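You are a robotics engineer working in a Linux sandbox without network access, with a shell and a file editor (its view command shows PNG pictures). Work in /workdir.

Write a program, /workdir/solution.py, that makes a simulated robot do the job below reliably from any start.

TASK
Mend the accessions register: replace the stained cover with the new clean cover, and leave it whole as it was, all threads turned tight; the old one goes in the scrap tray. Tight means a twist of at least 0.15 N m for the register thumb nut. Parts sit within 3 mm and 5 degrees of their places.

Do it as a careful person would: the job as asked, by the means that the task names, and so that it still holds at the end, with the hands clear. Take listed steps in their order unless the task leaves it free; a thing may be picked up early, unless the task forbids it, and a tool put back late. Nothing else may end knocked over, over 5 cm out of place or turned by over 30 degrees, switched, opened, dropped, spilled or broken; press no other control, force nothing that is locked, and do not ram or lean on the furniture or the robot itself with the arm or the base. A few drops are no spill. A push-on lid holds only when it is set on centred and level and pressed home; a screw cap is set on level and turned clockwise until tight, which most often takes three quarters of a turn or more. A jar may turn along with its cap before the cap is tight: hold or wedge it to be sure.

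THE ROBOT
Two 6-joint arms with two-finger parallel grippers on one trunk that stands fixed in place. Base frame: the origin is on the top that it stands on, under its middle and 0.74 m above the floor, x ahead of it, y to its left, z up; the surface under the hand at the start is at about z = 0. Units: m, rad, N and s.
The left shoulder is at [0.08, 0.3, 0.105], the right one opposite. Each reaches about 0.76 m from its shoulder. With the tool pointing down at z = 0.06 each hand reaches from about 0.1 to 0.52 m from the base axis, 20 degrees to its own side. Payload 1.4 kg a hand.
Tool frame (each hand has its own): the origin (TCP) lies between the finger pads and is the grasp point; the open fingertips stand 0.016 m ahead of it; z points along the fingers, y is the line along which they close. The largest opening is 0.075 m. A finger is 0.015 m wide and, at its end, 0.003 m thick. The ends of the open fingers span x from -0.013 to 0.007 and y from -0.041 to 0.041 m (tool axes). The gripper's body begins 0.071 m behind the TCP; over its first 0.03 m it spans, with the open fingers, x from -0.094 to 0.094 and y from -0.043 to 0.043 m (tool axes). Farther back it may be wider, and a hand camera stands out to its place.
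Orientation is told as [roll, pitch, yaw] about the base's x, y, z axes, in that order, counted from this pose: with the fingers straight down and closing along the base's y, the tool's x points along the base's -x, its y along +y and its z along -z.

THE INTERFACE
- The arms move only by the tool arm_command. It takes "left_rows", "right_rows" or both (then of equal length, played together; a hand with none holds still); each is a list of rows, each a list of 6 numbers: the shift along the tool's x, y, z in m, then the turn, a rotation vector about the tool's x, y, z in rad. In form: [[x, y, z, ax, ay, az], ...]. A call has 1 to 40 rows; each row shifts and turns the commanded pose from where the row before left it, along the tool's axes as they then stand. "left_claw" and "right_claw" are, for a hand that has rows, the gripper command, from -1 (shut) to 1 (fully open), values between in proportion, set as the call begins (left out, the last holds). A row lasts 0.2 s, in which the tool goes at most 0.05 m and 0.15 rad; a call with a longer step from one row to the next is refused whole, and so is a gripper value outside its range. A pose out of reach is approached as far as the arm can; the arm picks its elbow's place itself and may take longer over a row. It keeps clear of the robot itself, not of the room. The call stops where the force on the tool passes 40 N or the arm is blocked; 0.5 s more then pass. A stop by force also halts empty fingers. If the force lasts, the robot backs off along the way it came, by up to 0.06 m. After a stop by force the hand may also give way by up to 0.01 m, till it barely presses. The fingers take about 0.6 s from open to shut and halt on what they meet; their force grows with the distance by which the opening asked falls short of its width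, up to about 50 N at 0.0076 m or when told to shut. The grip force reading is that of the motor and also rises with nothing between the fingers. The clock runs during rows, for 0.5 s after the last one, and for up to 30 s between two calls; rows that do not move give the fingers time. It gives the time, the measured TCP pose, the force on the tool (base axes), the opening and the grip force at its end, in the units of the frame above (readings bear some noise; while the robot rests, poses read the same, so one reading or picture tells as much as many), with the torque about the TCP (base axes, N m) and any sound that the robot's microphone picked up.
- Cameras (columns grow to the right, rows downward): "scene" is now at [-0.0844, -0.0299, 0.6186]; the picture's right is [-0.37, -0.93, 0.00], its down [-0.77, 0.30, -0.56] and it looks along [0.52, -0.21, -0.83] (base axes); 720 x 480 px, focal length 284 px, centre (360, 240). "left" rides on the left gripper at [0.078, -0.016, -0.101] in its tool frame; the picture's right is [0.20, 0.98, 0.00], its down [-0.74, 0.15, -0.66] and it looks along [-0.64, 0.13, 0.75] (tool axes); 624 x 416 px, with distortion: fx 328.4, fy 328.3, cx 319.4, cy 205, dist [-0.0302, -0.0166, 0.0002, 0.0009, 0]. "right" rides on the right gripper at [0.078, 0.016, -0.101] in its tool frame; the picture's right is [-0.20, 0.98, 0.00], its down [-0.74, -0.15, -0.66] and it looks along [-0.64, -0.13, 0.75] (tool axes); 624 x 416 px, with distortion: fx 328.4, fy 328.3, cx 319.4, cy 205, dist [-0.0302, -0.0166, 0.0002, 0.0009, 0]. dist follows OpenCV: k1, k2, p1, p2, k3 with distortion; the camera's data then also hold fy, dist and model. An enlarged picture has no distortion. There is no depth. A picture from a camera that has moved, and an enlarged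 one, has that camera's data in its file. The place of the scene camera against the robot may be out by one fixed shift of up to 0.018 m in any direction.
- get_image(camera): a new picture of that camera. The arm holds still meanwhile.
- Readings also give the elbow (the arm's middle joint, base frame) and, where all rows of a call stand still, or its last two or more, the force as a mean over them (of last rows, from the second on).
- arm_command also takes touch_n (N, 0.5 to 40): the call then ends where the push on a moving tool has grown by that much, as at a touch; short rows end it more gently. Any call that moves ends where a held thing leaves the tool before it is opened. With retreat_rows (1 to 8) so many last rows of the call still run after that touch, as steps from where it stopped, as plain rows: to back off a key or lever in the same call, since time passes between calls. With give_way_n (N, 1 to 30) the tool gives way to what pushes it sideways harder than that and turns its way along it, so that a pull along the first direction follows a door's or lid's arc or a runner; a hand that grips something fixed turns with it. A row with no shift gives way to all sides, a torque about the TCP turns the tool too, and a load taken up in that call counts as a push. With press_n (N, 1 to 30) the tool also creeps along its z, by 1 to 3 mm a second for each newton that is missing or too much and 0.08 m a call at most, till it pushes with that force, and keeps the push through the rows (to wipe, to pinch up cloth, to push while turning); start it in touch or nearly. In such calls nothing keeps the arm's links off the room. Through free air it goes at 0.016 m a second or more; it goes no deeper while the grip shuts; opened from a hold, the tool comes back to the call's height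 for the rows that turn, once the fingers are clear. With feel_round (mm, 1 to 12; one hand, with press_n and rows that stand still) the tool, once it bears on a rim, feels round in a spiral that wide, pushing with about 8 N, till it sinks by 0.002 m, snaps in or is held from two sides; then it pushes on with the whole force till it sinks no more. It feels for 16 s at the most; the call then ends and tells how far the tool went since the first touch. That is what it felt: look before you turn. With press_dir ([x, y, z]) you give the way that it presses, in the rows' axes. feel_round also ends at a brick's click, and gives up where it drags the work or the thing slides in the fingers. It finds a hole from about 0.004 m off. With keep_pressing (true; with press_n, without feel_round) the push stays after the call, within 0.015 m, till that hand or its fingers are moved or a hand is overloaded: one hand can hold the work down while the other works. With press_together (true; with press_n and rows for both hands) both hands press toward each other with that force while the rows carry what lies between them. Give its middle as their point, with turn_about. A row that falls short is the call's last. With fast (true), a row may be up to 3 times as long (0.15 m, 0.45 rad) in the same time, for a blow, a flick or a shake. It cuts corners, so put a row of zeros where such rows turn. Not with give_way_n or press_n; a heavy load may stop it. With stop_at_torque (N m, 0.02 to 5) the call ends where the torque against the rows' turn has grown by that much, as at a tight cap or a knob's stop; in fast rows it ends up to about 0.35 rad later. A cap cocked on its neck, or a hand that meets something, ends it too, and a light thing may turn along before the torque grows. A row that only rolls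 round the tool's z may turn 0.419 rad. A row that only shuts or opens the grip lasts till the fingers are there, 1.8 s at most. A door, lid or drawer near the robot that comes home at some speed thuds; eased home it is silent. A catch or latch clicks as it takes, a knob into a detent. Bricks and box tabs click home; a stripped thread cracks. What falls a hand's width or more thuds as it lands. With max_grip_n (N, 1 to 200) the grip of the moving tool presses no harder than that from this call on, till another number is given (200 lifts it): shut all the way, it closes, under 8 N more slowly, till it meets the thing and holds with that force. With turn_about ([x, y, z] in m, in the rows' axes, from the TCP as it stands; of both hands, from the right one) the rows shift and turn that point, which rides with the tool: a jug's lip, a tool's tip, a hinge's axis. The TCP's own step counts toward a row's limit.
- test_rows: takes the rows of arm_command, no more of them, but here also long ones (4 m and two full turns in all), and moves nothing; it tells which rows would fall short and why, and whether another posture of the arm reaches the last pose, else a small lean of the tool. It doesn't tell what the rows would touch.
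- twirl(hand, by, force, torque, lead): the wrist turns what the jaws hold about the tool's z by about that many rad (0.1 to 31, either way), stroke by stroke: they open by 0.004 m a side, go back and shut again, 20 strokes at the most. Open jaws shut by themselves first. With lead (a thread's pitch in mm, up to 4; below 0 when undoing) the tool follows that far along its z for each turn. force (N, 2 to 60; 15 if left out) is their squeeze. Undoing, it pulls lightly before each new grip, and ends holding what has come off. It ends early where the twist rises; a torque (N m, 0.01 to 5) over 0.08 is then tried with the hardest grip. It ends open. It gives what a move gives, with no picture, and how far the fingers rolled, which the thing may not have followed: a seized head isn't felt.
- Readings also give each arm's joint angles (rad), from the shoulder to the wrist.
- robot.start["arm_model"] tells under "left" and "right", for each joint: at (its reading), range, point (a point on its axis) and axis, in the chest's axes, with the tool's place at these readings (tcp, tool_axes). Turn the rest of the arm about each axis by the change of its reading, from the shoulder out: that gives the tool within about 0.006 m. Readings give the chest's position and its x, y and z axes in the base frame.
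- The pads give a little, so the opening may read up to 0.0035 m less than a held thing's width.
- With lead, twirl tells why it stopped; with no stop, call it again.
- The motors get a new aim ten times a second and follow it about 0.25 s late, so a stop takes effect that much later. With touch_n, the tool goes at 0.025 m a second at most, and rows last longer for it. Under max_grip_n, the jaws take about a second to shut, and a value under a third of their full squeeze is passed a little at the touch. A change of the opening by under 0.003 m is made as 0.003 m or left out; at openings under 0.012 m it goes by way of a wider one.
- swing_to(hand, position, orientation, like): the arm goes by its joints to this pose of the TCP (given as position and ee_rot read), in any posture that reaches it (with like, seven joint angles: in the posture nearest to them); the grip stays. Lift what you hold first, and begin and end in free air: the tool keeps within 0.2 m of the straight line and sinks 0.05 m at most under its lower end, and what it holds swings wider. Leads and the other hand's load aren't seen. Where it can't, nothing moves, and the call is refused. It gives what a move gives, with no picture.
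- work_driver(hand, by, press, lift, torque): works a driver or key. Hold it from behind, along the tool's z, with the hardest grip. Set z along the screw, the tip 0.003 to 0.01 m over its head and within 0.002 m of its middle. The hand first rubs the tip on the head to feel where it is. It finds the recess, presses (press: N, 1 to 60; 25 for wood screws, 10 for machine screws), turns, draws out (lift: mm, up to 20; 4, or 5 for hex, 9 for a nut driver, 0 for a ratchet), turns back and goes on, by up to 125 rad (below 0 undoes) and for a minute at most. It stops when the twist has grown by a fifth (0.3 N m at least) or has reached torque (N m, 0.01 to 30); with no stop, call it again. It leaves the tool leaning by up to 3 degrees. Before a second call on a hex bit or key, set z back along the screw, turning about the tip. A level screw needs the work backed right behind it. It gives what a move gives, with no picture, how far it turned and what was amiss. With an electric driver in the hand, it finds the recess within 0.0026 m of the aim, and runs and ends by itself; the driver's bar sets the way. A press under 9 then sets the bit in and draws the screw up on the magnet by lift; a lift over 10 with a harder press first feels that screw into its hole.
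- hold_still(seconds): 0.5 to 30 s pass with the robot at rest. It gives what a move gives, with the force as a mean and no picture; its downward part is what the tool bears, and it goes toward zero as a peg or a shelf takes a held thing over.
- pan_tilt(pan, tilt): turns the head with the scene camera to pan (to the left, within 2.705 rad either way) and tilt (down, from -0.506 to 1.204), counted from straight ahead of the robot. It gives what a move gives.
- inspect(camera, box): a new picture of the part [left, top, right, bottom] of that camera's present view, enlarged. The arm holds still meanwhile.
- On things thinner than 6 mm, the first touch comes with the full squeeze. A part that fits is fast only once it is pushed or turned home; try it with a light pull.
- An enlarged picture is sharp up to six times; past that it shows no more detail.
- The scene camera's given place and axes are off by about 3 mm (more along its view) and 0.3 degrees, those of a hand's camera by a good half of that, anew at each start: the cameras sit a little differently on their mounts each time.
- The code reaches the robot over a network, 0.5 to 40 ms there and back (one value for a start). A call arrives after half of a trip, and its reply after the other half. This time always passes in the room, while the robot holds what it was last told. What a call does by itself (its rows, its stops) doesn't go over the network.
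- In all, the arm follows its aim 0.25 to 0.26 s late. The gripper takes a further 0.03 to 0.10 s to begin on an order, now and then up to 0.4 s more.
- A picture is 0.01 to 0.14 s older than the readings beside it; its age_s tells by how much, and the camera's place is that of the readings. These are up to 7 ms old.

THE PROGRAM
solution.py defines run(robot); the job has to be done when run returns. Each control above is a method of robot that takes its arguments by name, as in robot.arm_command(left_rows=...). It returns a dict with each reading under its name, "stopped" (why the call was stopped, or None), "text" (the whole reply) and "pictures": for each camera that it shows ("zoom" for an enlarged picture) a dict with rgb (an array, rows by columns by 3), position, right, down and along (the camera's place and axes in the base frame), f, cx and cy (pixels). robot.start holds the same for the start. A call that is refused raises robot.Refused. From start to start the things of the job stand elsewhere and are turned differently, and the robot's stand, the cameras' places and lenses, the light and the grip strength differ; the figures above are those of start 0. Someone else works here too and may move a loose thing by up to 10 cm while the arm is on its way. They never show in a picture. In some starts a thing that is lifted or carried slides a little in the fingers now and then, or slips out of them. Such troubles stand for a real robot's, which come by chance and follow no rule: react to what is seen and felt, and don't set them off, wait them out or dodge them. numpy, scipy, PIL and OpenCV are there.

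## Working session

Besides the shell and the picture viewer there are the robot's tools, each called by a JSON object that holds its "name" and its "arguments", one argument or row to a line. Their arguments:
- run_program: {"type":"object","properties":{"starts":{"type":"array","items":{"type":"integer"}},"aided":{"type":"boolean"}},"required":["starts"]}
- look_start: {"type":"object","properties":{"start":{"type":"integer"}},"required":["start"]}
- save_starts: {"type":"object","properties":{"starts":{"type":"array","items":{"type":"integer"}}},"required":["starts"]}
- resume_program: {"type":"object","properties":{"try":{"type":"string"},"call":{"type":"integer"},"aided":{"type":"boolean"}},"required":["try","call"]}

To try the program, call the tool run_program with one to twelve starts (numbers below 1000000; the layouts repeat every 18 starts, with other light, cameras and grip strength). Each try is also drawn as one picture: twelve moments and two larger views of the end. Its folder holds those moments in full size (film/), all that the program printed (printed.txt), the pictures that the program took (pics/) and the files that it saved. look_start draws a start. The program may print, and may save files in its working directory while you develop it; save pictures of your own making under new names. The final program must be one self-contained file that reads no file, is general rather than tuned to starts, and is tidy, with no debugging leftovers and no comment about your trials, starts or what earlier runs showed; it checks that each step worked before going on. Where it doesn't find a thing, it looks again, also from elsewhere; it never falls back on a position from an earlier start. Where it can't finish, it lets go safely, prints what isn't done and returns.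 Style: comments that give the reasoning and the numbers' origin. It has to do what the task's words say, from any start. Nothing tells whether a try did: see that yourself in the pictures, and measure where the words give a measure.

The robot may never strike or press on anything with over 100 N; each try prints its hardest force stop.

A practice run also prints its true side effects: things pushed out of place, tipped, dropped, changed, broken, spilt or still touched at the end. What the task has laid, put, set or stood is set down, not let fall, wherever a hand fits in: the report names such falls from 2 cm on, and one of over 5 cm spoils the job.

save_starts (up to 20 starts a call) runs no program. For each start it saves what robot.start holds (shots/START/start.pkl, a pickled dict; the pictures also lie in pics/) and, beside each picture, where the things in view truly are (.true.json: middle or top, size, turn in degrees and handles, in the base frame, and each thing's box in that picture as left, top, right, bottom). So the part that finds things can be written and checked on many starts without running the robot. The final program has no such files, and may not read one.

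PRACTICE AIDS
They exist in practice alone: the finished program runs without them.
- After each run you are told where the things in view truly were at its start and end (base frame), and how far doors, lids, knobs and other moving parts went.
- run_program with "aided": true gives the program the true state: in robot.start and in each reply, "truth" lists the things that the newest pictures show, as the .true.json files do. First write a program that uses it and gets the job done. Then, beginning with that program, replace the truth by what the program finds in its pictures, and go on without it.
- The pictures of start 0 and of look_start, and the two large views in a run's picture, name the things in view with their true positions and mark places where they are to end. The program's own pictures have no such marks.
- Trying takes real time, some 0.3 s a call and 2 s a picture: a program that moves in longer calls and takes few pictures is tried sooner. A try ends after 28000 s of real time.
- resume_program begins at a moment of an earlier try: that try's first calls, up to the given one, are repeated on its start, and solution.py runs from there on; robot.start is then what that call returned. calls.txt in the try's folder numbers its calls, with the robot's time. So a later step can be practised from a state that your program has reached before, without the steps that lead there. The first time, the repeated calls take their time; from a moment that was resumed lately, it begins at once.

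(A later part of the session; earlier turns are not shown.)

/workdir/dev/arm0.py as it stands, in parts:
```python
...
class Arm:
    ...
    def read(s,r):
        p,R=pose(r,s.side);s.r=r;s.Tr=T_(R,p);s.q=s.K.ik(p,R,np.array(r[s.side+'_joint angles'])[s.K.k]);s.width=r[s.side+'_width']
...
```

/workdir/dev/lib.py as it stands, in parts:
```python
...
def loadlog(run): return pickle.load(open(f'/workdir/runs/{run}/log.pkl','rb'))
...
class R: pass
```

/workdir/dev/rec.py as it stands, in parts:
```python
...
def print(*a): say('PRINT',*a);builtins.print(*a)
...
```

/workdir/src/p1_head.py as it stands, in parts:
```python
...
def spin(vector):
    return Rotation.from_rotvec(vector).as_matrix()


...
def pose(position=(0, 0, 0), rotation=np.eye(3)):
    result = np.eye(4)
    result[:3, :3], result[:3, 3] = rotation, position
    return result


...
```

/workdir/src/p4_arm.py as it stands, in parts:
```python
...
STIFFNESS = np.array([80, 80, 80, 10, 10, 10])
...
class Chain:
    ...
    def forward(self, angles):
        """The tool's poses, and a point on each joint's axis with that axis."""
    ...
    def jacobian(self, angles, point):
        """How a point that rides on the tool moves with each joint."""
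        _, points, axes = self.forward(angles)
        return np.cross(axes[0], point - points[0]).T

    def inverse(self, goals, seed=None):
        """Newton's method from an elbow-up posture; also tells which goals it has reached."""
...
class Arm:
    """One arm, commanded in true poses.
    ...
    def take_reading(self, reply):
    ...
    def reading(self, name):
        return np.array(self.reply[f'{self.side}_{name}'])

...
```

View /workdir/tmp/m.png

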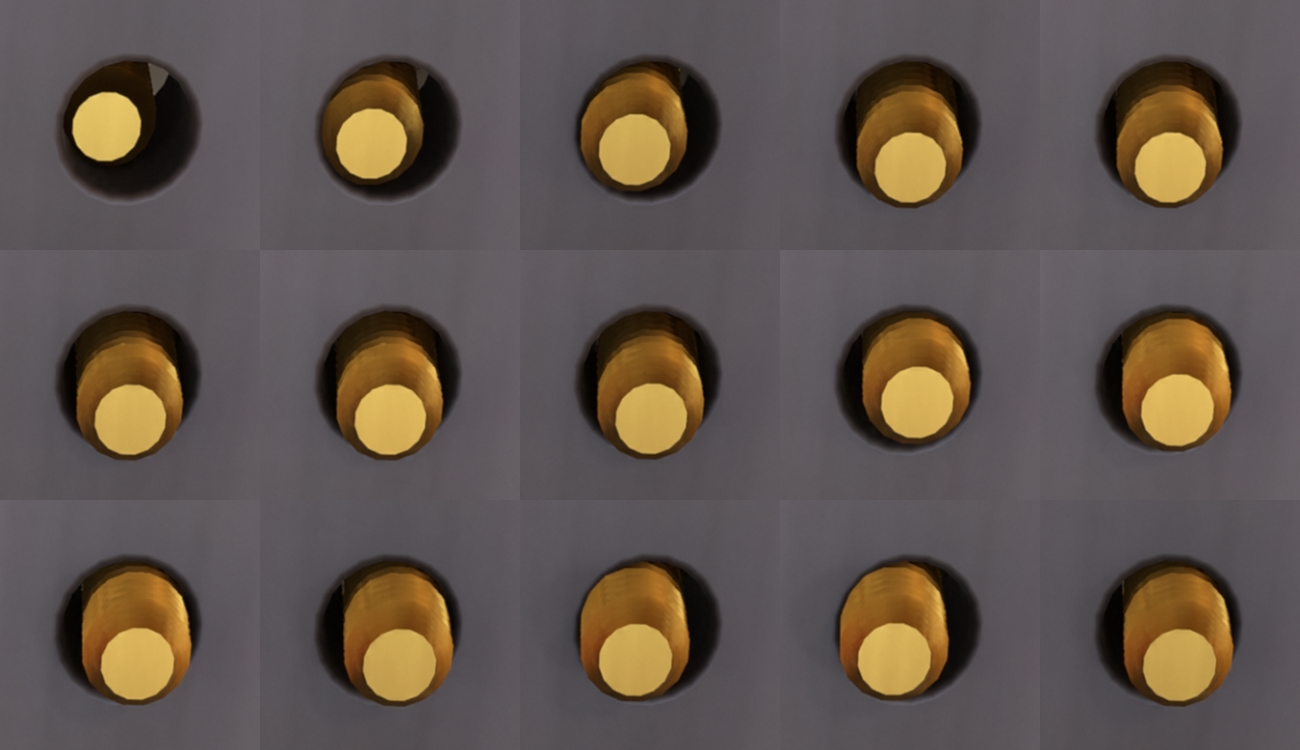

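```bash
cd /workdir; for r in 015_start31 015_start20 014_start20; do echo $r; sed -n '/===== take_nuts/,/===== scrap/p' runs/$r/trace.txt | grep "mv l .* T tcp\|unscrew" | sed 's/\[ *[-0-9 ]*\] w/ w/' | awk '{printf "%s\n",$0}' | grep -o "unscrew.*\|mv l [0-9]* F\? \|[0-9.]* *\] miss\|Mz.*" | tr '\n' ' ' | sed 's/mv l/\n/g; s/\] miss//g' | tr '\n' '|'; echo; done; ls -d runs/01[01]*; cat dev/e9.py | head -60
```

```text
015_start31
unscrew 0 | 16 F  54.1 Mz -0.080 | 16 F  56.9 Mz -0.090 | 16 F  56.6 Mz -0.070 | 15 F  57.1 Mz -0.090 | 16 F  57.7 Mz -0.030 | 16 F  59.1 Mz -0.090 | 16 F  60.2 Mz -0.040 | 16 F  58.  Mz -0.050 | 15 F  60.5 Mz -0.090 | 16 F  61.2 Mz -0.050 | 4   70.7 Mz -0.040 | 4   23.9 Mz 0.010 | 3   18.2 Mz 0.000 unscrew 1 | 16 F  54.9 Mz -0.090 | 16 F  57.2 Mz -0.070 | 15 F  58.4 Mz -0.100 | 15 F  59.  Mz -0.120 | 15 F  60.1 Mz -0.090 | 16 F  59.8 Mz -0.060 | 16 F  60.4 Mz -0.100 | 16 F  61.  Mz -0.030 | 15 F  62.1 Mz -0.060 | 16 F  64.2 Mz -0.040 | 4   73.2 Mz -0.050 | 3   25.5 Mz -0.070 | 3   18.8 Mz 0.010 
015_start20
unscrew 0 | 16 F  54.1 Mz -0.060 | 16 F  53.1 Mz -0.060 | 16 F  54.3 Mz -0.090 | 16 F  54.9 Mz -0.070 | 16 F  56.2 Mz -0.070 | 16 F  57.5 Mz -0.070 | 15 F  56.9 Mz -0.030 | 15 F  58.4 Mz -0.080 | 16 F  59.1 Mz -0.060 | 15 F  57.7 Mz -0.040 | 4   66.8 Mz 0.030 | 6   24.  Mz -0.040 | 3   16.8 Mz 0.020 unscrew 1 | 16 F  54.1 Mz -0.060 | 15 F  55.  Mz -0.070 | 15 F  55.9 Mz -0.100 | 15 F  56.4 Mz -0.030 | 15 F  57.5 Mz -0.050 | 15 F  58.1 Mz -0.050 | 15 F  59.  Mz -0.030 | 15 F  59.2 Mz -0.060 | 16 F  59.7 Mz -0.010 | 15 F  60.8 Mz -0.040 | 4   69.4 Mz -0.050 | 6   24.3 Mz -0.080 | 3   17.8 Mz -0.050 
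014_start20

runs/010_start2
runs/011_start2
class Thing:
    def __init__(s,name,edges,p): s.name=name;s.edges=edges;s.pose=p;s.doubt=(.005,.03);s.witness=None
    def seen(s,p,w): s.pose=p;s.witness=w;s.doubt=(.0003,.002)
    def convinced_by(s,f): return f.matched>=50 and f.share>.5
def run(robot):
    rb=Rec(robot)
    try: go(rb)
    finally: rb.save()
def swing(a,T):
    q,ok=a.solve_leaning([T],.7)
    if not ok[0]: print('unreachable');return
    d=q[0]-a.angles;n=int(1.3*abs(d).max()/.22)+2;q0=a.angles
    a.follow(q0+eased(n)[:,None]*d,fast=True);print('  swing',a.side,a.reply['time'],'miss',(a.angles-q[0])*1e3,'d',d,a.reply['stopped'])
    LAG.append((a.side,d,a.angles-q[0]))
LAG=[]
def polar(a,b,r,z,yaw=0): return pointing_down(a.base+[r*np.cos(b),r*np.sin(b),z],b+yaw)
def look(a,t,tries=1):
    v=a.picture();e0=t.pose.copy();t0=time.time();ok=a.measure(t,v,tries);f=a.fit
    print('look',a.side,t.name,ok,f.matched,round(f.share,2),'twist',f.twist[:3]*1e3,np.degrees(f.twist[3:]),'off',np.degrees(a.error[:6]),'seat',a.error[12:15]*1e3,'shift',a.error[15:18]*1e3,'thing',gap(e0,t.pose)[[0,1,5]]*[1e3,1e3,57.3],round(time.time()-t0,1),flush=True)
    look.n+=1;draw(v,f.pose,t.edges,f'f{look.n}.png')
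look.n=0
def go(rb):
    a=Arm(rb,'left');b=Arm(rb,'right')
    reg=Thing('reg',register_edges,truth(rb.start,'stained cover')[0]);reg.pose[2,3]=PAGES_TOP
    cl=Thing('clean',cover_edges,truth(rb.start,'clean cover')[0])
    swing(a,polar(a,1.3,.2,.16));swing(b,polar(b,-1.3,.2,.16))
    rb.get_image(camera='scene')
    v=View(rb.start['pictures']['scene'])
    for t in (reg,cl):
        u=v.pixels(place(inv(v.pose),t.pose[:3,3]));rb.inspect(camera='scene',box=[int(max(0,u[0]-105)),int(max(0,u[1]-70)),int(max(0,u[0]-105)+210),int(max(0,u[1]-70)+140)])
    p=place(reg.pose,[BAR_X+.03,0,.1]);d=p-a.base;br=np.arctan2(d[1],d[0])
    swing(a,polar(a,br,.2,.16))
    for k,y in enumerate((-1.8,1.8,0,-1.8)):
        swing(a,pointing_down(p-[0,0,.03*(k>0)],br+y));look(a,reg,15 if k==0 else 1)
    p=place(cl.pose,[BAR_X+.02,0,.09]);d=p-a.base;b2=np.arctan2(d[1],d[0]);y=wrap(2*(heading(cl.pose)+np.pi/2-b2))/2
    swing(a,polar(a,(br+b2)/2,.22,.14));swing(a,pointing_down(p,b2+y));look(a,cl,6)
    swing(a,polar(a,1.3,.2,.16))
    p=place(reg.pose,[.07,0,.1]);d=p-b.base;br=np.arctan2(d[1],d[0]);reg.doubt=(.005,.03)
    swing(b,polar(b,br,.2,.16));swing(b,pointing_down(p,br));look(b,reg,15);swing(b,pointing_down(p-[0,0,.03],br+1));look(b,reg)
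```

```bash
cd /workdir; cat > solution.py <<'E'
import numpy as np, cv2
def run(robot):
    n=[0]
    def tell(r,l):
        p=robot.get_image(camera='left');cv2.imwrite(f'h{n[0]:02d}.png',p['pictures']['left']['rgb'][...,::-1]);n[0]+=1
        T=[(t['centre'],t['yaw'],t['tilt']) for t in p.get('truth',[]) if 'centre' in t and t['name'] in('accessions register','register thumb nut')]
        print(l,r.get('left_position'),r.get('left_ee_rot'),r.get('left_mean force'),r.get('left_moment'),r.get('stopped'),[k for k in r if 'sound' in k or 'hear' in k],T[:3])
    Z=[[0]*6]*2
    def mv(*v,k=2): tell(robot.arm_command(left_rows=[(np.array(v)/k).tolist()]*k+Z),str(v))
    mv(0,0,0,0,0,0)
    for k in range(6): mv(0,0,0,0,0,-.2)
    for k in range(3): mv(0,0,0,0,0,.2)
    for k in range(2): mv(0,0,-.01,0,0,0)
E
```

```text
(no output)
```

{"name": "resume_program", "arguments": {
  "try": "015_start31",
  "call": 346,
  "aided": true
}}

```text
start 31: the program ran to its end; ended at 756 s after 24 calls; force stops 0; side effects: register nut0 is still touched; picture: runs/021_start31/film.png
truly, at the start (base frame, m): accessions register middle [0.374, 0.127, 0.023], turned -144.0 degrees; clean cover middle [0.52, 0.396, 0.007], turned -168.0 degrees; register thumb nut middle [0.423, 0.215, 0.042], turned -144.0 degrees; register thumb nut middle [0.472, 0.147, 0.042], turned -144.0 degrees; stained cover middle [0.374, 0.127, 0.029], turned -144.0 degrees; scrap tray top [0.184, -0.085, 0.004], turned -135.0 degrees; scrap tray middle [0.184, -0.085, 0.012], turned -135.0 degrees; register leaflet middle [0.632, -0.024, 0.133], turned -135.0 degrees
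truly, at the end (base frame, m): accessions register middle [0.466, 0.123, 0.023], turned -90.0 degrees; clean cover middle [0.465, 0.122, 0.029], turned -90.0 degrees; register thumb nut middle [0.424, 0.213, 0.049], turned -99.0 degrees; register thumb nut middle [0.508, 0.214, 0.043], turned -24.0 degrees; stained cover middle [0.179, -0.092, 0.011], turned -135.0 degrees; scrap tray top [0.184, -0.085, 0.004], turned -135.0 degrees; scrap tray middle [0.184, -0.085, 0.012], turned -135.0 degrees; register leaflet middle [0.632, -0.024, 0.133], turned -135.0 degrees
 0.042], -79.0, 0)]
(0, 0, 0, 0, 0, -0.2) [0.4256, 0.2166, 0.0598] [-0.04, 0.012, -1.362] [-4.85, 2.2, 3.12] [-0.1, -0.09, -0.62] None [] [([0.376, 0.126, 0.023], -144.0, 0), ([0.425, 0.213, 0.048], -126.0, 0), ([0.474, 0.145, 0.042], -79.0, 0)]
(0, 0, 0, 0, 0, -0.2) [0.4249, 0.2144, 0.0598] [-0.032, 0.021, -1.154] [-4.71, 1.62, 2.36] [-0.1, 0.11, -0.45] None [] [([0.392, 0.116, 0.023], -134.0, 0), ([0.425, 0.211, 0.048], -116.0, 0), ([0.485, 0.153, 0.042], -68.0, 0)]
(0, 0, 0, 0, 0, -0.2) [0.4257, 0.2149, 0.0598] [-0.026, 0.028, -0.96] [-5.22, 1.85, 2.38] [-0.16, -0.05, -0.49] None [] [([0.412, 0.112, 0.023], -123.0, 0), ([0.426, 0.212, 0.048], -105.0, 0), ([0.496, 0.166, 0.042], -57.0, 0)]
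(0, 0, 0, 0, 0, -0.2) [0.4247, 0.2148, 0.0599] [-0.022, 0.033, -0.766] [-5.16, 1.49, 2.22] [-0.06, -0.09, -0.61] None [] [([0.43, 0.111, 0.023], -112.0, 0), ([0.425, 0.211, 0.048], -94.0, 0), ([0.503, 0.18, 0.042], -47.0, 0)]
(0, 0, 0, 0, 0, -0.2) [0.4244, 0.2168, 0.06] [-0.017, 0.04, -0.56] [-4.89, 2.14, 2.1] [-0.17, -0.04, -0.53] None [] [([0.45, 0.117, 0.023], -101.0, 0), ([0.425, 0.214, 0.048], -83.0, 0), ([0.508, 0.199, 0.042], -35.0, 0)]
(0, 0, 0, 0, 0, -0.2) [0.4223, 0.2156, 0.0603] [-0.013, 0.044, -0.367] [-4.97, 1.88, 2.45] [-0.25, -0.05, -0.54] None [] [([0.466, 0.122, 0.023], -90.0, 0), ([0.423, 0.213, 0.048], -72.0, 0), ([0.507, 0.214, 0.042], -24.0, 0)]
(0, 0, 0, 0, 0, 0.2) [0.4222, 0.2142, 0.0603] [-0.017, 0.043, -0.456] [-4.39, -0.02, 1.76] [0.19, -0.15, 0.08] None [] [([0.466, 0.122, 0.023], -90.0, 0), ([0.423, 0.213, 0.048], -76.0, 0), ([0.507, 0.214, 0.042], -24.0, 0)]
(0, 0, 0, 0, 0, 0.2) [0.4227, 0.2146, 0.0602] [-0.028, 0.047, -0.654] [-1.21, -0.99, 3.24] [0.23, -0.21, 0.04] None [] [([0.466, 0.122, 0.023], -90.0, 0), ([0.423, 0.213, 0.048], -87.0, 0), ([0.507, 0.214, 0.042], -24.0, 0)]
(0, 0, 0, 0, 0, 0.2) [0.4229, 0.2148, 0.0598] [-0.035, 0.049, -0.857] [3.52, -2.48, 7.8] [0.14, -0.23, 0.07] None [] [([0.466, 0.122, 0.023], -90.0, 0), ([0.423, 0.213, 0.048], -98.0, 0), ([0.507, 0.214, 0.042], -24.0, 0)]
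(0, 0, -0.01, 0, 0, 0) [0.4224, 0.2151, 0.0603] [-0.037, 0.051, -0.86] [-3.17, -0.2, 1.19] [0.25, -0.29, 0.06] None [] [([0.466, 0.122, 0.023], -90.0, 0), ([0.423, 0.213, 0.048], -99.0, 0), ([0.507, 0.214, 0.042], -24.0, 0)]
(0, 0, -0.01, 0, 0, 0) [0.4224, 0.2159, 0.0616] [-0.04, 0.056, -0.871] [-6.21, 2.04, -6.45] [0.09, -0.03, 0.08] None [] [([0.466, 0.123, 0.023], -90.0, 0), ([0.424, 0.213, 0.049], -99.0, 0), ([0.508, 0.214, 0.043], -24.0, 0)]
```

```bash
cd /workdir; cat > solution.py <<'E'
import numpy as np, cv2
def run(robot):
    f=open('out.txt','w')
    def tell(r,l):
        p=robot.get_image(camera='left')
        T=[(t['centre'][2],t['yaw']) for t in p.get('truth',[]) if 'centre' in t and t['name'] in('accessions register','register thumb nut')]
        print(l,r.get('left_position'),r.get('left_ee_rot')[2],r.get('left_mean force')[2],r.get('left_moment'),T[:2],file=f,flush=True)
    Z=[[0]*6]*2
    def mv(*v,k=2): tell(robot.arm_command(left_rows=[(np.array(v)/k).tolist()]*k+Z),str(v))
    def pull():
        mv(0,0,-.022,0,0,0,k=4);mv(0,0,.022,0,0,0,k=4)
    pull()
    mv(0,0,0,0,0,.6,k=5)
    pull()
    for k in range(5): mv(0,0,0,0,0,-.25)
    pull()
    for k in range(4):
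        mv(0,0,0,0,0,.25);pull()
E
```

```text
(no output)
```

{"name": "resume_program", "arguments": {
  "try": "015_start31",
  "call": 346,
  "aided": true
}}

```text
start 31: the program ran to its end; ended at 779 s after 48 calls; force stops 0; side effects: register nut0 is still touched; picture: runs/022_start31/film.png
truly, at the start (base frame, m): accessions register middle [0.374, 0.127, 0.023], turned -144.0 degrees; clean cover middle [0.52, 0.396, 0.007], turned -168.0 degrees; register thumb nut middle [0.423, 0.215, 0.042], turned -144.0 degrees; register thumb nut middle [0.472, 0.147, 0.042], turned -144.0 degrees; stained cover middle [0.374, 0.127, 0.029], turned -144.0 degrees; scrap tray top [0.184, -0.085, 0.004], turned -135.0 degrees; scrap tray middle [0.184, -0.085, 0.012], turned -135.0 degrees; register leaflet middle [0.632, -0.024, 0.133], turned -135.0 degrees
truly, at the end (base frame, m): accessions register middle [0.376, 0.127, 0.023], turned -145.0 degrees; clean cover middle [0.375, 0.128, 0.029], turned -145.0 degrees; register thumb nut middle [0.424, 0.216, 0.052], turned -148.0 degrees; register thumb nut middle [0.475, 0.145, 0.042], turned -79.0 degrees; stained cover middle [0.179, -0.092, 0.011], turned -135.0 degrees; scrap tray top [0.184, -0.085, 0.004], turned -135.0 degrees; scrap tray middle [0.184, -0.085, 0.012], turned -135.0 degrees; register leaflet middle [0.632, -0.024, 0.133], turned -135.0 degrees
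```

```bash
cd /workdir; cat runs/022_start31/out.txt
```

```text
(0, 0, -0.022, 0, 0, 0) [0.4234, 0.2164, 0.0673] -1.468 -2.56 [-0.02, -0.06, 0.06] [(0.023, -145.0), (0.055, -128.0)]
(0, 0, 0.022, 0, 0, 0) [0.4246, 0.2159, 0.063] -1.47 8.81 [-0.05, 0.04, 0.03] [(0.023, -145.0), (0.052, -129.0)]
(0, 0, 0, 0, 0, 0.6) [0.427, 0.2167, 0.0622] -2.06 7.85 [-0.06, 0.02, 0.04] [(0.023, -145.0), (0.052, -162.0)]
(0, 0, -0.022, 0, 0, 0) [0.4235, 0.218, 0.0674] -2.066 -1.68 [0.05, -0.04, 0.04] [(0.023, -145.0), (0.056, -163.0)]
(0, 0, 0.022, 0, 0, 0) [0.4251, 0.2174, 0.0619] -2.066 8.36 [-0.06, 0.03, 0.03] [(0.023, -145.0), (0.052, -163.0)]
(0, 0, 0, 0, 0, -0.25) [0.4242, 0.2178, 0.0619] -1.852 4.49 [-0.06, 0.02, -0.05] [(0.023, -145.0), (0.052, -151.0)]
(0, 0, 0, 0, 0, -0.25) [0.423, 0.2177, 0.0623] -1.604 4.03 [-0.1, 0.06, -0.08] [(0.023, -145.0), (0.052, -137.0)]
(0, 0, 0, 0, 0, -0.25) [0.4227, 0.2169, 0.0626] -1.367 4.0 [-0.02, 0.02, -0.06] [(0.023, -145.0), (0.052, -123.0)]
(0, 0, 0, 0, 0, -0.25) [0.4224, 0.2153, 0.0629] -1.115 3.88 [-0.02, -0.06, -0.06] [(0.023, -145.0), (0.052, -109.0)]
(0, 0, 0, 0, 0, -0.25) [0.4218, 0.2144, 0.063] -0.862 3.62 [0.0, -0.01, -0.07] [(0.023, -145.0), (0.052, -94.0)]
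(0, 0, -0.022, 0, 0, 0) [0.4238, 0.2141, 0.0723] -0.859 -1.95 [0.04, -0.02, -0.03] [(0.023, -145.0), (0.06, -94.0)]
(0, 0, 0.022, 0, 0, 0) [0.4263, 0.2132, 0.0631] -0.858 3.94 [0.0, 0.03, -0.07] [(0.023, -145.0), (0.051, -94.0)]
(0, 0, 0, 0, 0, 0.25) [0.426, 0.2135, 0.063] -1.063 9.05 [0.0, -0.05, 0.03] [(0.023, -145.0), (0.051, -105.0)]
(0, 0, -0.022, 0, 0, 0) [0.4238, 0.2147, 0.0687] -1.074 -1.96 [0.03, -0.05, 0.05] [(0.023, -145.0), (0.057, -106.0)]
(0, 0, 0.022, 0, 0, 0) [0.4247, 0.2138, 0.063] -1.075 8.73 [-0.05, 0.03, 0.0] [(0.023, -145.0), (0.052, -106.0)]
(0, 0, 0, 0, 0, 0.25) [0.4252, 0.2149, 0.0628] -1.312 8.8 [-0.06, -0.02, 0.06] [(0.023, -145.0), (0.052, -120.0)]
(0, 0, -0.022, 0, 0, 0) [0.4241, 0.2153, 0.07] -1.321 -2.08 [0.0, -0.02, 0.09] [(0.023, -145.0), (0.058, -120.0)]
(0, 0, 0.022, 0, 0, 0) [0.4246, 0.2147, 0.0629] -1.323 6.94 [-0.06, 0.08, 0.05] [(0.023, -145.0), (0.052, -120.0)]
(0, 0, 0, 0, 0, 0.25) [0.4254, 0.2157, 0.0625] -1.555 8.51 [-0.06, 0.04, 0.11] [(0.023, -145.0), (0.052, -133.0)]
(0, 0, -0.022, 0, 0, 0) [0.4227, 0.2167, 0.0671] -1.569 -2.29 [0.03, -0.04, 0.05] [(0.023, -145.0), (0.055, -134.0)]
(0, 0, 0.022, 0, 0, 0) [0.4242, 0.2162, 0.0626] -1.571 8.41 [-0.08, 0.03, 0.06] [(0.023, -145.0), (0.052, -134.0)]
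(0, 0, 0, 0, 0, 0.25) [0.4258, 0.2171, 0.0621] -1.806 7.79 [-0.08, 0.01, 0.07] [(0.023, -145.0), (0.052, -148.0)]
(0, 0, -0.022, 0, 0, 0) [0.4233, 0.218, 0.0669] -1.817 -2.14 [0.05, -0.02, 0.01] [(0.023, -145.0), (0.056, -148.0)]
(0, 0, 0.022, 0, 0, 0) [0.4254, 0.2171, 0.0621] -1.818 8.14 [-0.07, 0.03, -0.01] [(0.023, -145.0), (0.052, -148.0)]
```

```bash
cd /workdir; head -3 runs/021_start31/printed.txt | cut -c1-250; python3 - <<'E'
s=open('solution.py').read()
s=s[:s.index('    pull()\n')]+'''    for k in range(3): mv(0,0,0,0,0,.08)
    pull()
    for k in range(3): mv(0,0,0,0,0,-.15)
    mv(0,0,0,0,0,1.5,k=11)
    for k in range(4): mv(0,0,0,0,0,-.45,k=4)
    pull()
'''
open('solution.py','w').write(s)
E
```

```text
(0, 0, 0, 0, 0, 0) [0.4257, 0.2158, 0.0596] [-0.039, -0.004, -1.468] [-1.45, 0.56, 3.01] [-0.03, -0.05, 0.06] None [] [([0.375, 0.127, 0.023], -145.0, 0), ([0.425, 0.214, 0.048], -128.0, 0), ([0.474, 0.145, 0.042], -79.0, 0)]
(0, 0, 0, 0, 0, -0.2) [0.4256, 0.2166, 0.0598] [-0.04, 0.012, -1.362] [-4.85, 2.2, 3.12] [-0.1, -0.09, -0.62] None [] [([0.376, 0.126, 0.023], -144.0, 0), ([0.425, 0.213, 0.048], -126.0, 0), ([0.474, 0.145, 0.042], -79.0, 0)]
(0, 0, 0, 0, 0, -0.2) [0.4249, 0.2144, 0.0598] [-0.032, 0.021, -1.154] [-4.71, 1.62, 2.36] [-0.1, 0.11, -0.45] None [] [([0.392, 0.116, 0.023], -134.0, 0), ([0.425, 0.211, 0.048], -116.0, 0), ([0.485, 0.153, 0.042], -68.0, 0)]
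```

{"name": "resume_program", "arguments": {
  "try": "015_start31",
  "call": 346,
  "aided": true
}}

```text
start 31: the program crashed; ended at 754 s after 18 calls; force stops 0; side effects: register nut0 is still touched; picture: runs/023_start31/film.png
truly, at the start (base frame, m): accessions register middle [0.374, 0.127, 0.023], turned -144.0 degrees; clean cover middle [0.52, 0.396, 0.007], turned -168.0 degrees; register thumb nut middle [0.423, 0.215, 0.042], turned -144.0 degrees; register thumb nut middle [0.472, 0.147, 0.042], turned -144.0 degrees; stained cover middle [0.374, 0.127, 0.029], turned -144.0 degrees; scrap tray top [0.184, -0.085, 0.004], turned -135.0 degrees; scrap tray middle [0.184, -0.085, 0.012], turned -135.0 degrees; register leaflet middle [0.632, -0.024, 0.133], turned -135.0 degrees
truly, at the end (base frame, m): accessions register middle [0.376, 0.127, 0.023], turned -145.0 degrees; clean cover middle [0.375, 0.128, 0.029], turned -145.0 degrees; register thumb nut middle [0.426, 0.213, 0.048], turned -179.0 degrees; register thumb nut middle [0.474, 0.145, 0.042], turned -80.0 degrees; stained cover middle [0.179, -0.092, 0.011], turned -135.0 degrees; scrap tray top [0.184, -0.085, 0.004], turned -135.0 degrees; scrap tray middle [0.184, -0.085, 0.012], turned -135.0 degrees; register leaflet middle [0.632, -0.024, 0.133], turned -135.0 degrees
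Traceback (most recent call last):
  File "solution.py", line 15, in run
    mv(0,0,0,0,0,1.5,k=11)
    ~~^^^^^^^^^^^^^^^^^^^^
  File "solution.py", line 9, in mv
    def mv(*v,k=2): tell(robot.arm_command(left_rows=[(np.array(v)/k).tolist()]*k+Z),str(v))
                    ~~~~^^^^^^^^^^^^^^^^^^^^^^^^^^^^^^^^^^^^^^^^^^^^^^^^^^^^^^^^^^^^^^^^^^^^
  File "solution.py", line 7, in tell
    print(l,r.get('left_position'),r.get('left_ee_rot')[2],r.get('left_mean force')[2],r.get('left_moment'),T[:2],file=f,flush=True)
                                                           ~~~~~~~~~~~~~~~~~~~~~~~~^^^
TypeError: 'NoneType' object is not subscriptable
```

```bash
cd /workdir; cat runs/023_start31/out.txt
```

```text
(0, 0, 0, 0, 0, 0.08) [0.426, 0.2154, 0.0597] -1.529 6.03 [-0.12, -0.38, 0.1] [(0.023, -145.0), (0.048, -132.0)]
(0, 0, 0, 0, 0, 0.08) [0.4261, 0.2153, 0.0596] -1.615 7.36 [-0.13, -0.31, 0.06] [(0.023, -145.0), (0.048, -137.0)]
(0, 0, 0, 0, 0, 0.08) [0.4265, 0.2153, 0.0595] -1.688 7.06 [0.01, -0.43, 0.05] [(0.023, -145.0), (0.048, -141.0)]
(0, 0, -0.022, 0, 0, 0) [0.4257, 0.2156, 0.0604] -1.7 -7.08 [0.14, -0.35, 0.09] [(0.023, -145.0), (0.049, -142.0)]
(0, 0, 0.022, 0, 0, 0) [0.4271, 0.2153, 0.0592] -1.7 7.51 [-0.04, -0.05, 0.0] [(0.023, -145.0), (0.048, -142.0)]
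(0, 0, 0, 0, 0, -0.15) [0.4266, 0.2155, 0.0591] -1.6 2.35 [-0.11, 0.22, -0.09] [(0.023, -145.0), (0.048, -136.0)]
(0, 0, 0, 0, 0, -0.15) [0.4257, 0.2161, 0.0592] -1.447 2.75 [-0.11, -0.05, -0.05] [(0.023, -145.0), (0.049, -127.0)]
(0, 0, 0, 0, 0, -0.15) [0.4256, 0.2163, 0.0594] -1.306 2.48 [-0.06, -0.01, -0.05] [(0.023, -145.0), (0.049, -119.0)]
```

```bash
cd /workdir; tail -3 runs/023_start31/calls.txt | cut -c1-400
```

```text
362 751.5 s get_image
363 753.8 s arm_command
364 753.8 s get_image
```

```bash
cd /workdir; sed -i "s/r.get('left_mean force')\[2\]/r.get('left_wrist_force'),r['stopped'],[k for k in r if not k.startswith(('left_','right_','chest','head','left joints')) and k not in ('time','text','pictures','stopped','truth')]/" solution.py
```

```text
(no output)
```

{"name": "resume_program", "arguments": {
  "try": "015_start31",
  "call": 346,
  "aided": true
}}

```text
start 31: the program ran to its end; ended at 764 s after 30 calls; force stops 0; side effects: register nut0 is still touched; picture: runs/024_start31/film.png
truly, at the start (base frame, m): accessions register middle [0.374, 0.127, 0.023], turned -144.0 degrees; clean cover middle [0.52, 0.396, 0.007], turned -168.0 degrees; register thumb nut middle [0.423, 0.215, 0.042], turned -144.0 degrees; register thumb nut middle [0.472, 0.147, 0.042], turned -144.0 degrees; stained cover middle [0.374, 0.127, 0.029], turned -144.0 degrees; scrap tray top [0.184, -0.085, 0.004], turned -135.0 degrees; scrap tray middle [0.184, -0.085, 0.012], turned -135.0 degrees; register leaflet middle [0.632, -0.024, 0.133], turned -135.0 degrees
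truly, at the end (base frame, m): accessions register middle [0.376, 0.127, 0.023], turned -145.0 degrees; clean cover middle [0.375, 0.128, 0.029], turned -145.0 degrees; register thumb nut middle [0.426, 0.211, 0.051], turned -79.0 degrees; register thumb nut middle [0.474, 0.145, 0.042], turned -79.0 degrees; stained cover middle [0.179, -0.092, 0.011], turned -135.0 degrees; scrap tray top [0.184, -0.085, 0.004], turned -135.0 degrees; scrap tray middle [0.184, -0.085, 0.012], turned -135.0 degrees; register leaflet middle [0.632, -0.024, 0.133], turned -135.0 degrees
```

```bash
cd /workdir; tail -8 runs/024_start31/out.txt
```

```text
(0, 0, 0, 0, 0, -0.15) [0.4255, 0.2163, 0.0595] -1.306 [-3.5, 1.8, 2.1] None [] [-0.04, -0.01, -0.05] [(0.023, -145.0), (0.049, -119.0)]
(0, 0, 0, 0, 0, 1.5) [0.4278, 0.2154, 0.058] -2.344 [1.5, 0.1, 6.5] None ['left hand out of reach, approached as far as the arm can'] [-0.36, -0.37, 0.08] [(0.023, -145.0), (0.048, -179.0)]
(0, 0, 0, 0, 0, -0.45) [0.427, 0.215, 0.0584] -1.962 [-1.8, 1.3, 2.5] None [] [0.15, 0.17, -0.09] [(0.023, -145.0), (0.048, -157.0)]
(0, 0, 0, 0, 0, -0.45) [0.426, 0.2159, 0.059] -1.513 [-3.8, 2.9, 1.6] None [] [-0.05, 0.06, -0.08] [(0.023, -145.0), (0.049, -131.0)]
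(0, 0, 0, 0, 0, -0.45) [0.4257, 0.2163, 0.0595] -1.063 [-3.9, 2.2, 1.0] None [] [-0.03, 0.04, -0.07] [(0.023, -145.0), (0.049, -106.0)]
(0, 0, 0, 0, 0, -0.45) [0.4248, 0.2157, 0.06] -0.611 [-3.9, 0.9, 2.5] None [] [-0.03, 0.06, -0.07] [(0.023, -145.0), (0.049, -80.0)]
(0, 0, -0.022, 0, 0, 0) [0.4244, 0.2145, 0.0715] -0.604 [-6.1, 1.1, -2.4] None [] [0.02, -0.04, -0.04] [(0.023, -145.0), (0.06, -79.0)]
(0, 0, 0.022, 0, 0, 0) [0.4255, 0.2136, 0.0627] -0.604 [2.5, -0.9, 5.3] None [] [0.06, 0.06, -0.04] [(0.023, -145.0), (0.051, -79.0)]
```

```bash
cd /workdir; cat > dev/t12.py <<'E'
exec(open('/workdir/dev/lib.py').read())
for run in ('015_start20','015_start31'):
  D=loadlog(run);rb=R();rb.start=D['start']
  for side in ('left','right'):
    a=Arm(rb,side);cmd=a.read_pose.copy();aim=a.angles.copy();out=[]
    for e in D['log']:
        r=e['r']
        if e['name']!='arm_command' or side+'_rows' not in e['kw']: continue
        if run.endswith('31') and e['n']>=270: break
        for row in e['kw'][side+'_rows']:
            cmd=cmd@pose(row[:3],spin(row[3:]));aim=a.chain.inverse(cmd[None],aim)[0][0]
        a.take_reading(r)
        if side+'_mean force' not in r: continue
        J=a.chain.jacobian(a.angles,a.read_pose[:3,3]);ax=a.chain.forward(a.angles)[2][0]
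        est=-(J.T@a.reading('mean force')+ax@a.reading('moment'))/STIFFNESS
        out.append(np.r_[e['n'],(aim-a.angles-est)*1e3,(aim-a.angles)*1e3])
    o=np.array(out);print(run,side,len(o),'mean',o[:,1:7].mean(0).round(1),'sd',o[:,1:7].std(0).round(1),'max',abs(o[:,1:7]).max(0).round(0),'lead sd',o[:,7:].std(0).round(1))
    for row in o[np.argsort(-abs(o[:,1:7]).max(1))[:3]]: print('   ',row.round(0))
E
python3 dev/t12.py; sed -n '280,304p' runs/015_start31/trace.txt | grep -c "F T"
```

```text
015_start20 left 137 mean [  2.5 -15.6  -0.1 -47.1   2.8   0.3] sd [ 6.  18.2  9.1 71.9 17.3 20.7] max [ 32.  44.  22. 161.  63.  40.] lead sd [ 8.3 17.6 16.7 15.  10.9 14.3]
    [ 132.   -5.  -44.    2. -161.  -15.   14.   -7.  -40.   24.  -19.  -11.   16.]
    [233.  13.  32.  -2. 157.  27. -25.  13.  18. -30.  22.   8.  -9.]
    [204.   8.  35.  -9. 157.  24. -22.  10.  21. -36.  22.   6.  -5.]
015_start20 right 26 mean [-2.  -0.1 -1.6 -6.  -7.4  0.3] sd [  7.   25.1  10.8 101.3  17.3  14.4] max [ 19.  56.  22. 229.  35.  38.] lead sd [ 7.5 25.5 20.7 23.9 18.2  8.1]
    [159.  -8.  52.  -7. 229.  -0. -27.  -8.  31. -38.  21.   5.   2.]
    [ 154.   -6.  -56.   -5. -225.   -5.   32.  -10.  -40.   24.  -32.   -2.   11.]
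    [ 152.   -1.  -55.   -1. -211.   -3.   38.   -7.  -46.   23.  -21.   13.   14.]
015_start31 left 159 mean [ -1.9  -6.3  -8.5 -37.4  -2.8  -2.8] sd [  4.9  32.6  45.7 109.3  14.9  24.4] max [ 14. 242. 563. 226.  40.  45.] lead sd [ 6.7 29.3 47.4 24.8  8.6 16. ]
    [  11.   -6.  242. -563.  226.   -2.   -5.   -6.  238. -562.  270.   -1.  -11.]
    [ 95.   1.  45.  -5. 197.   8.  18.   8.  31. -32.  17.  11. -18.]
    [253.   1.  43.   3. 196.   2.  15.   7.  25. -26.  17.  12. -19.]
015_start31 right 19 mean [ 3.7  3.3 -9.9 12.8 -0.4  3. ] sd [ 8.  24.6 13.9 89.6  9.1 13.5] max [ 18.  52.  42. 193.  19.  34.] lead sd [ 8.9 32.5 33.4 39.6 17.5 13.2]
    [ 25.   8.  51. -25. 193.  10.   7.  10.  37. -49.   7.  10.  12.]
    [ 23.   8.  48. -30. 172.  15.   6.  10.  38. -50.   7.  10.  12.]
    [237.   4.  52. -42. 139.  -0. -14.   7.  46. -54.  20. -12. -14.]
6
```

```bash
cd /workdir; cat > dev/t12.py <<'E'
exec(open('/workdir/dev/lib.py').read())
for run in ('015_start20',):
  D=loadlog(run);rb=R();rb.start=D['start']
  for side in ('left','right'):
    a=Arm(rb,side);cmd=a.read_pose.copy();aim=a.angles.copy();out=[]
    for e in D['log']:
        r=e['r']
        if e['name']!='arm_command' or side+'_rows' not in e['kw']: continue
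        for row in e['kw'][side+'_rows']:
            cmd=cmd@pose(row[:3],spin(row[3:]));aim=a.chain.inverse(cmd[None],aim)[0][0]
        a.take_reading(r)
        if side+'_mean force' not in r: continue
        J=a.chain.jacobian(a.angles,a.read_pose[:3,3]);ax=a.chain.forward(a.angles)[2][0]
        out.append([J.T@a.reading('mean force'),ax@a.reading('moment'),aim-a.angles])
    o=np.array(out)
    for j in range(6):
        A=np.c_[o[:,0,j],o[:,1,j],np.ones(len(o))];c=np.linalg.lstsq(A,o[:,2,j]*STIFFNESS[j],rcond=None)[0]
        print(side,j,c,'resid mrad',((A@c/STIFFNESS[j]-o[:,2,j]).std()*1e3).round(1),'lead sd',(o[:,2,j].std()*1e3).round(1))
E
python3 dev/t12.py
```

```text
left 0 [-1.795 -0.461  0.265] resid mrad 5.2 lead sd 8.3
left 1 [-0.202  2.649 -1.124] resid mrad 17.0 lead sd 17.6
left 2 [-1.085  0.397 -0.06 ] resid mrad 8.7 lead sd 16.7
left 3 [ 0.1   -0.404 -0.04 ] resid mrad 12.5 lead sd 15.0
left 4 [-0.056 -1.099  0.058] resid mrad 8.9 lead sd 10.9
left 5 [ 0.371 -2.121  0.051] resid mrad 6.5 lead sd 14.3
right 0 [-0.642  0.6   -0.208] resid mrad 6.9 lead sd 7.5
right 1 [-0.51   0.069  0.309] resid mrad 23.3 lead sd 25.5
right 2 [-0.983 -0.681 -0.126] resid mrad 10.8 lead sd 20.7
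right 3 [ 0.033 -2.263 -0.05 ] resid mrad 13.2 lead sd 23.9
right 4 [-0.533 -1.289  0.001] resid mrad 12.2 lead sd 18.2
right 5 [-0.042 -1.23  -0.029] resid mrad 6.7 lead sd 8.1
```

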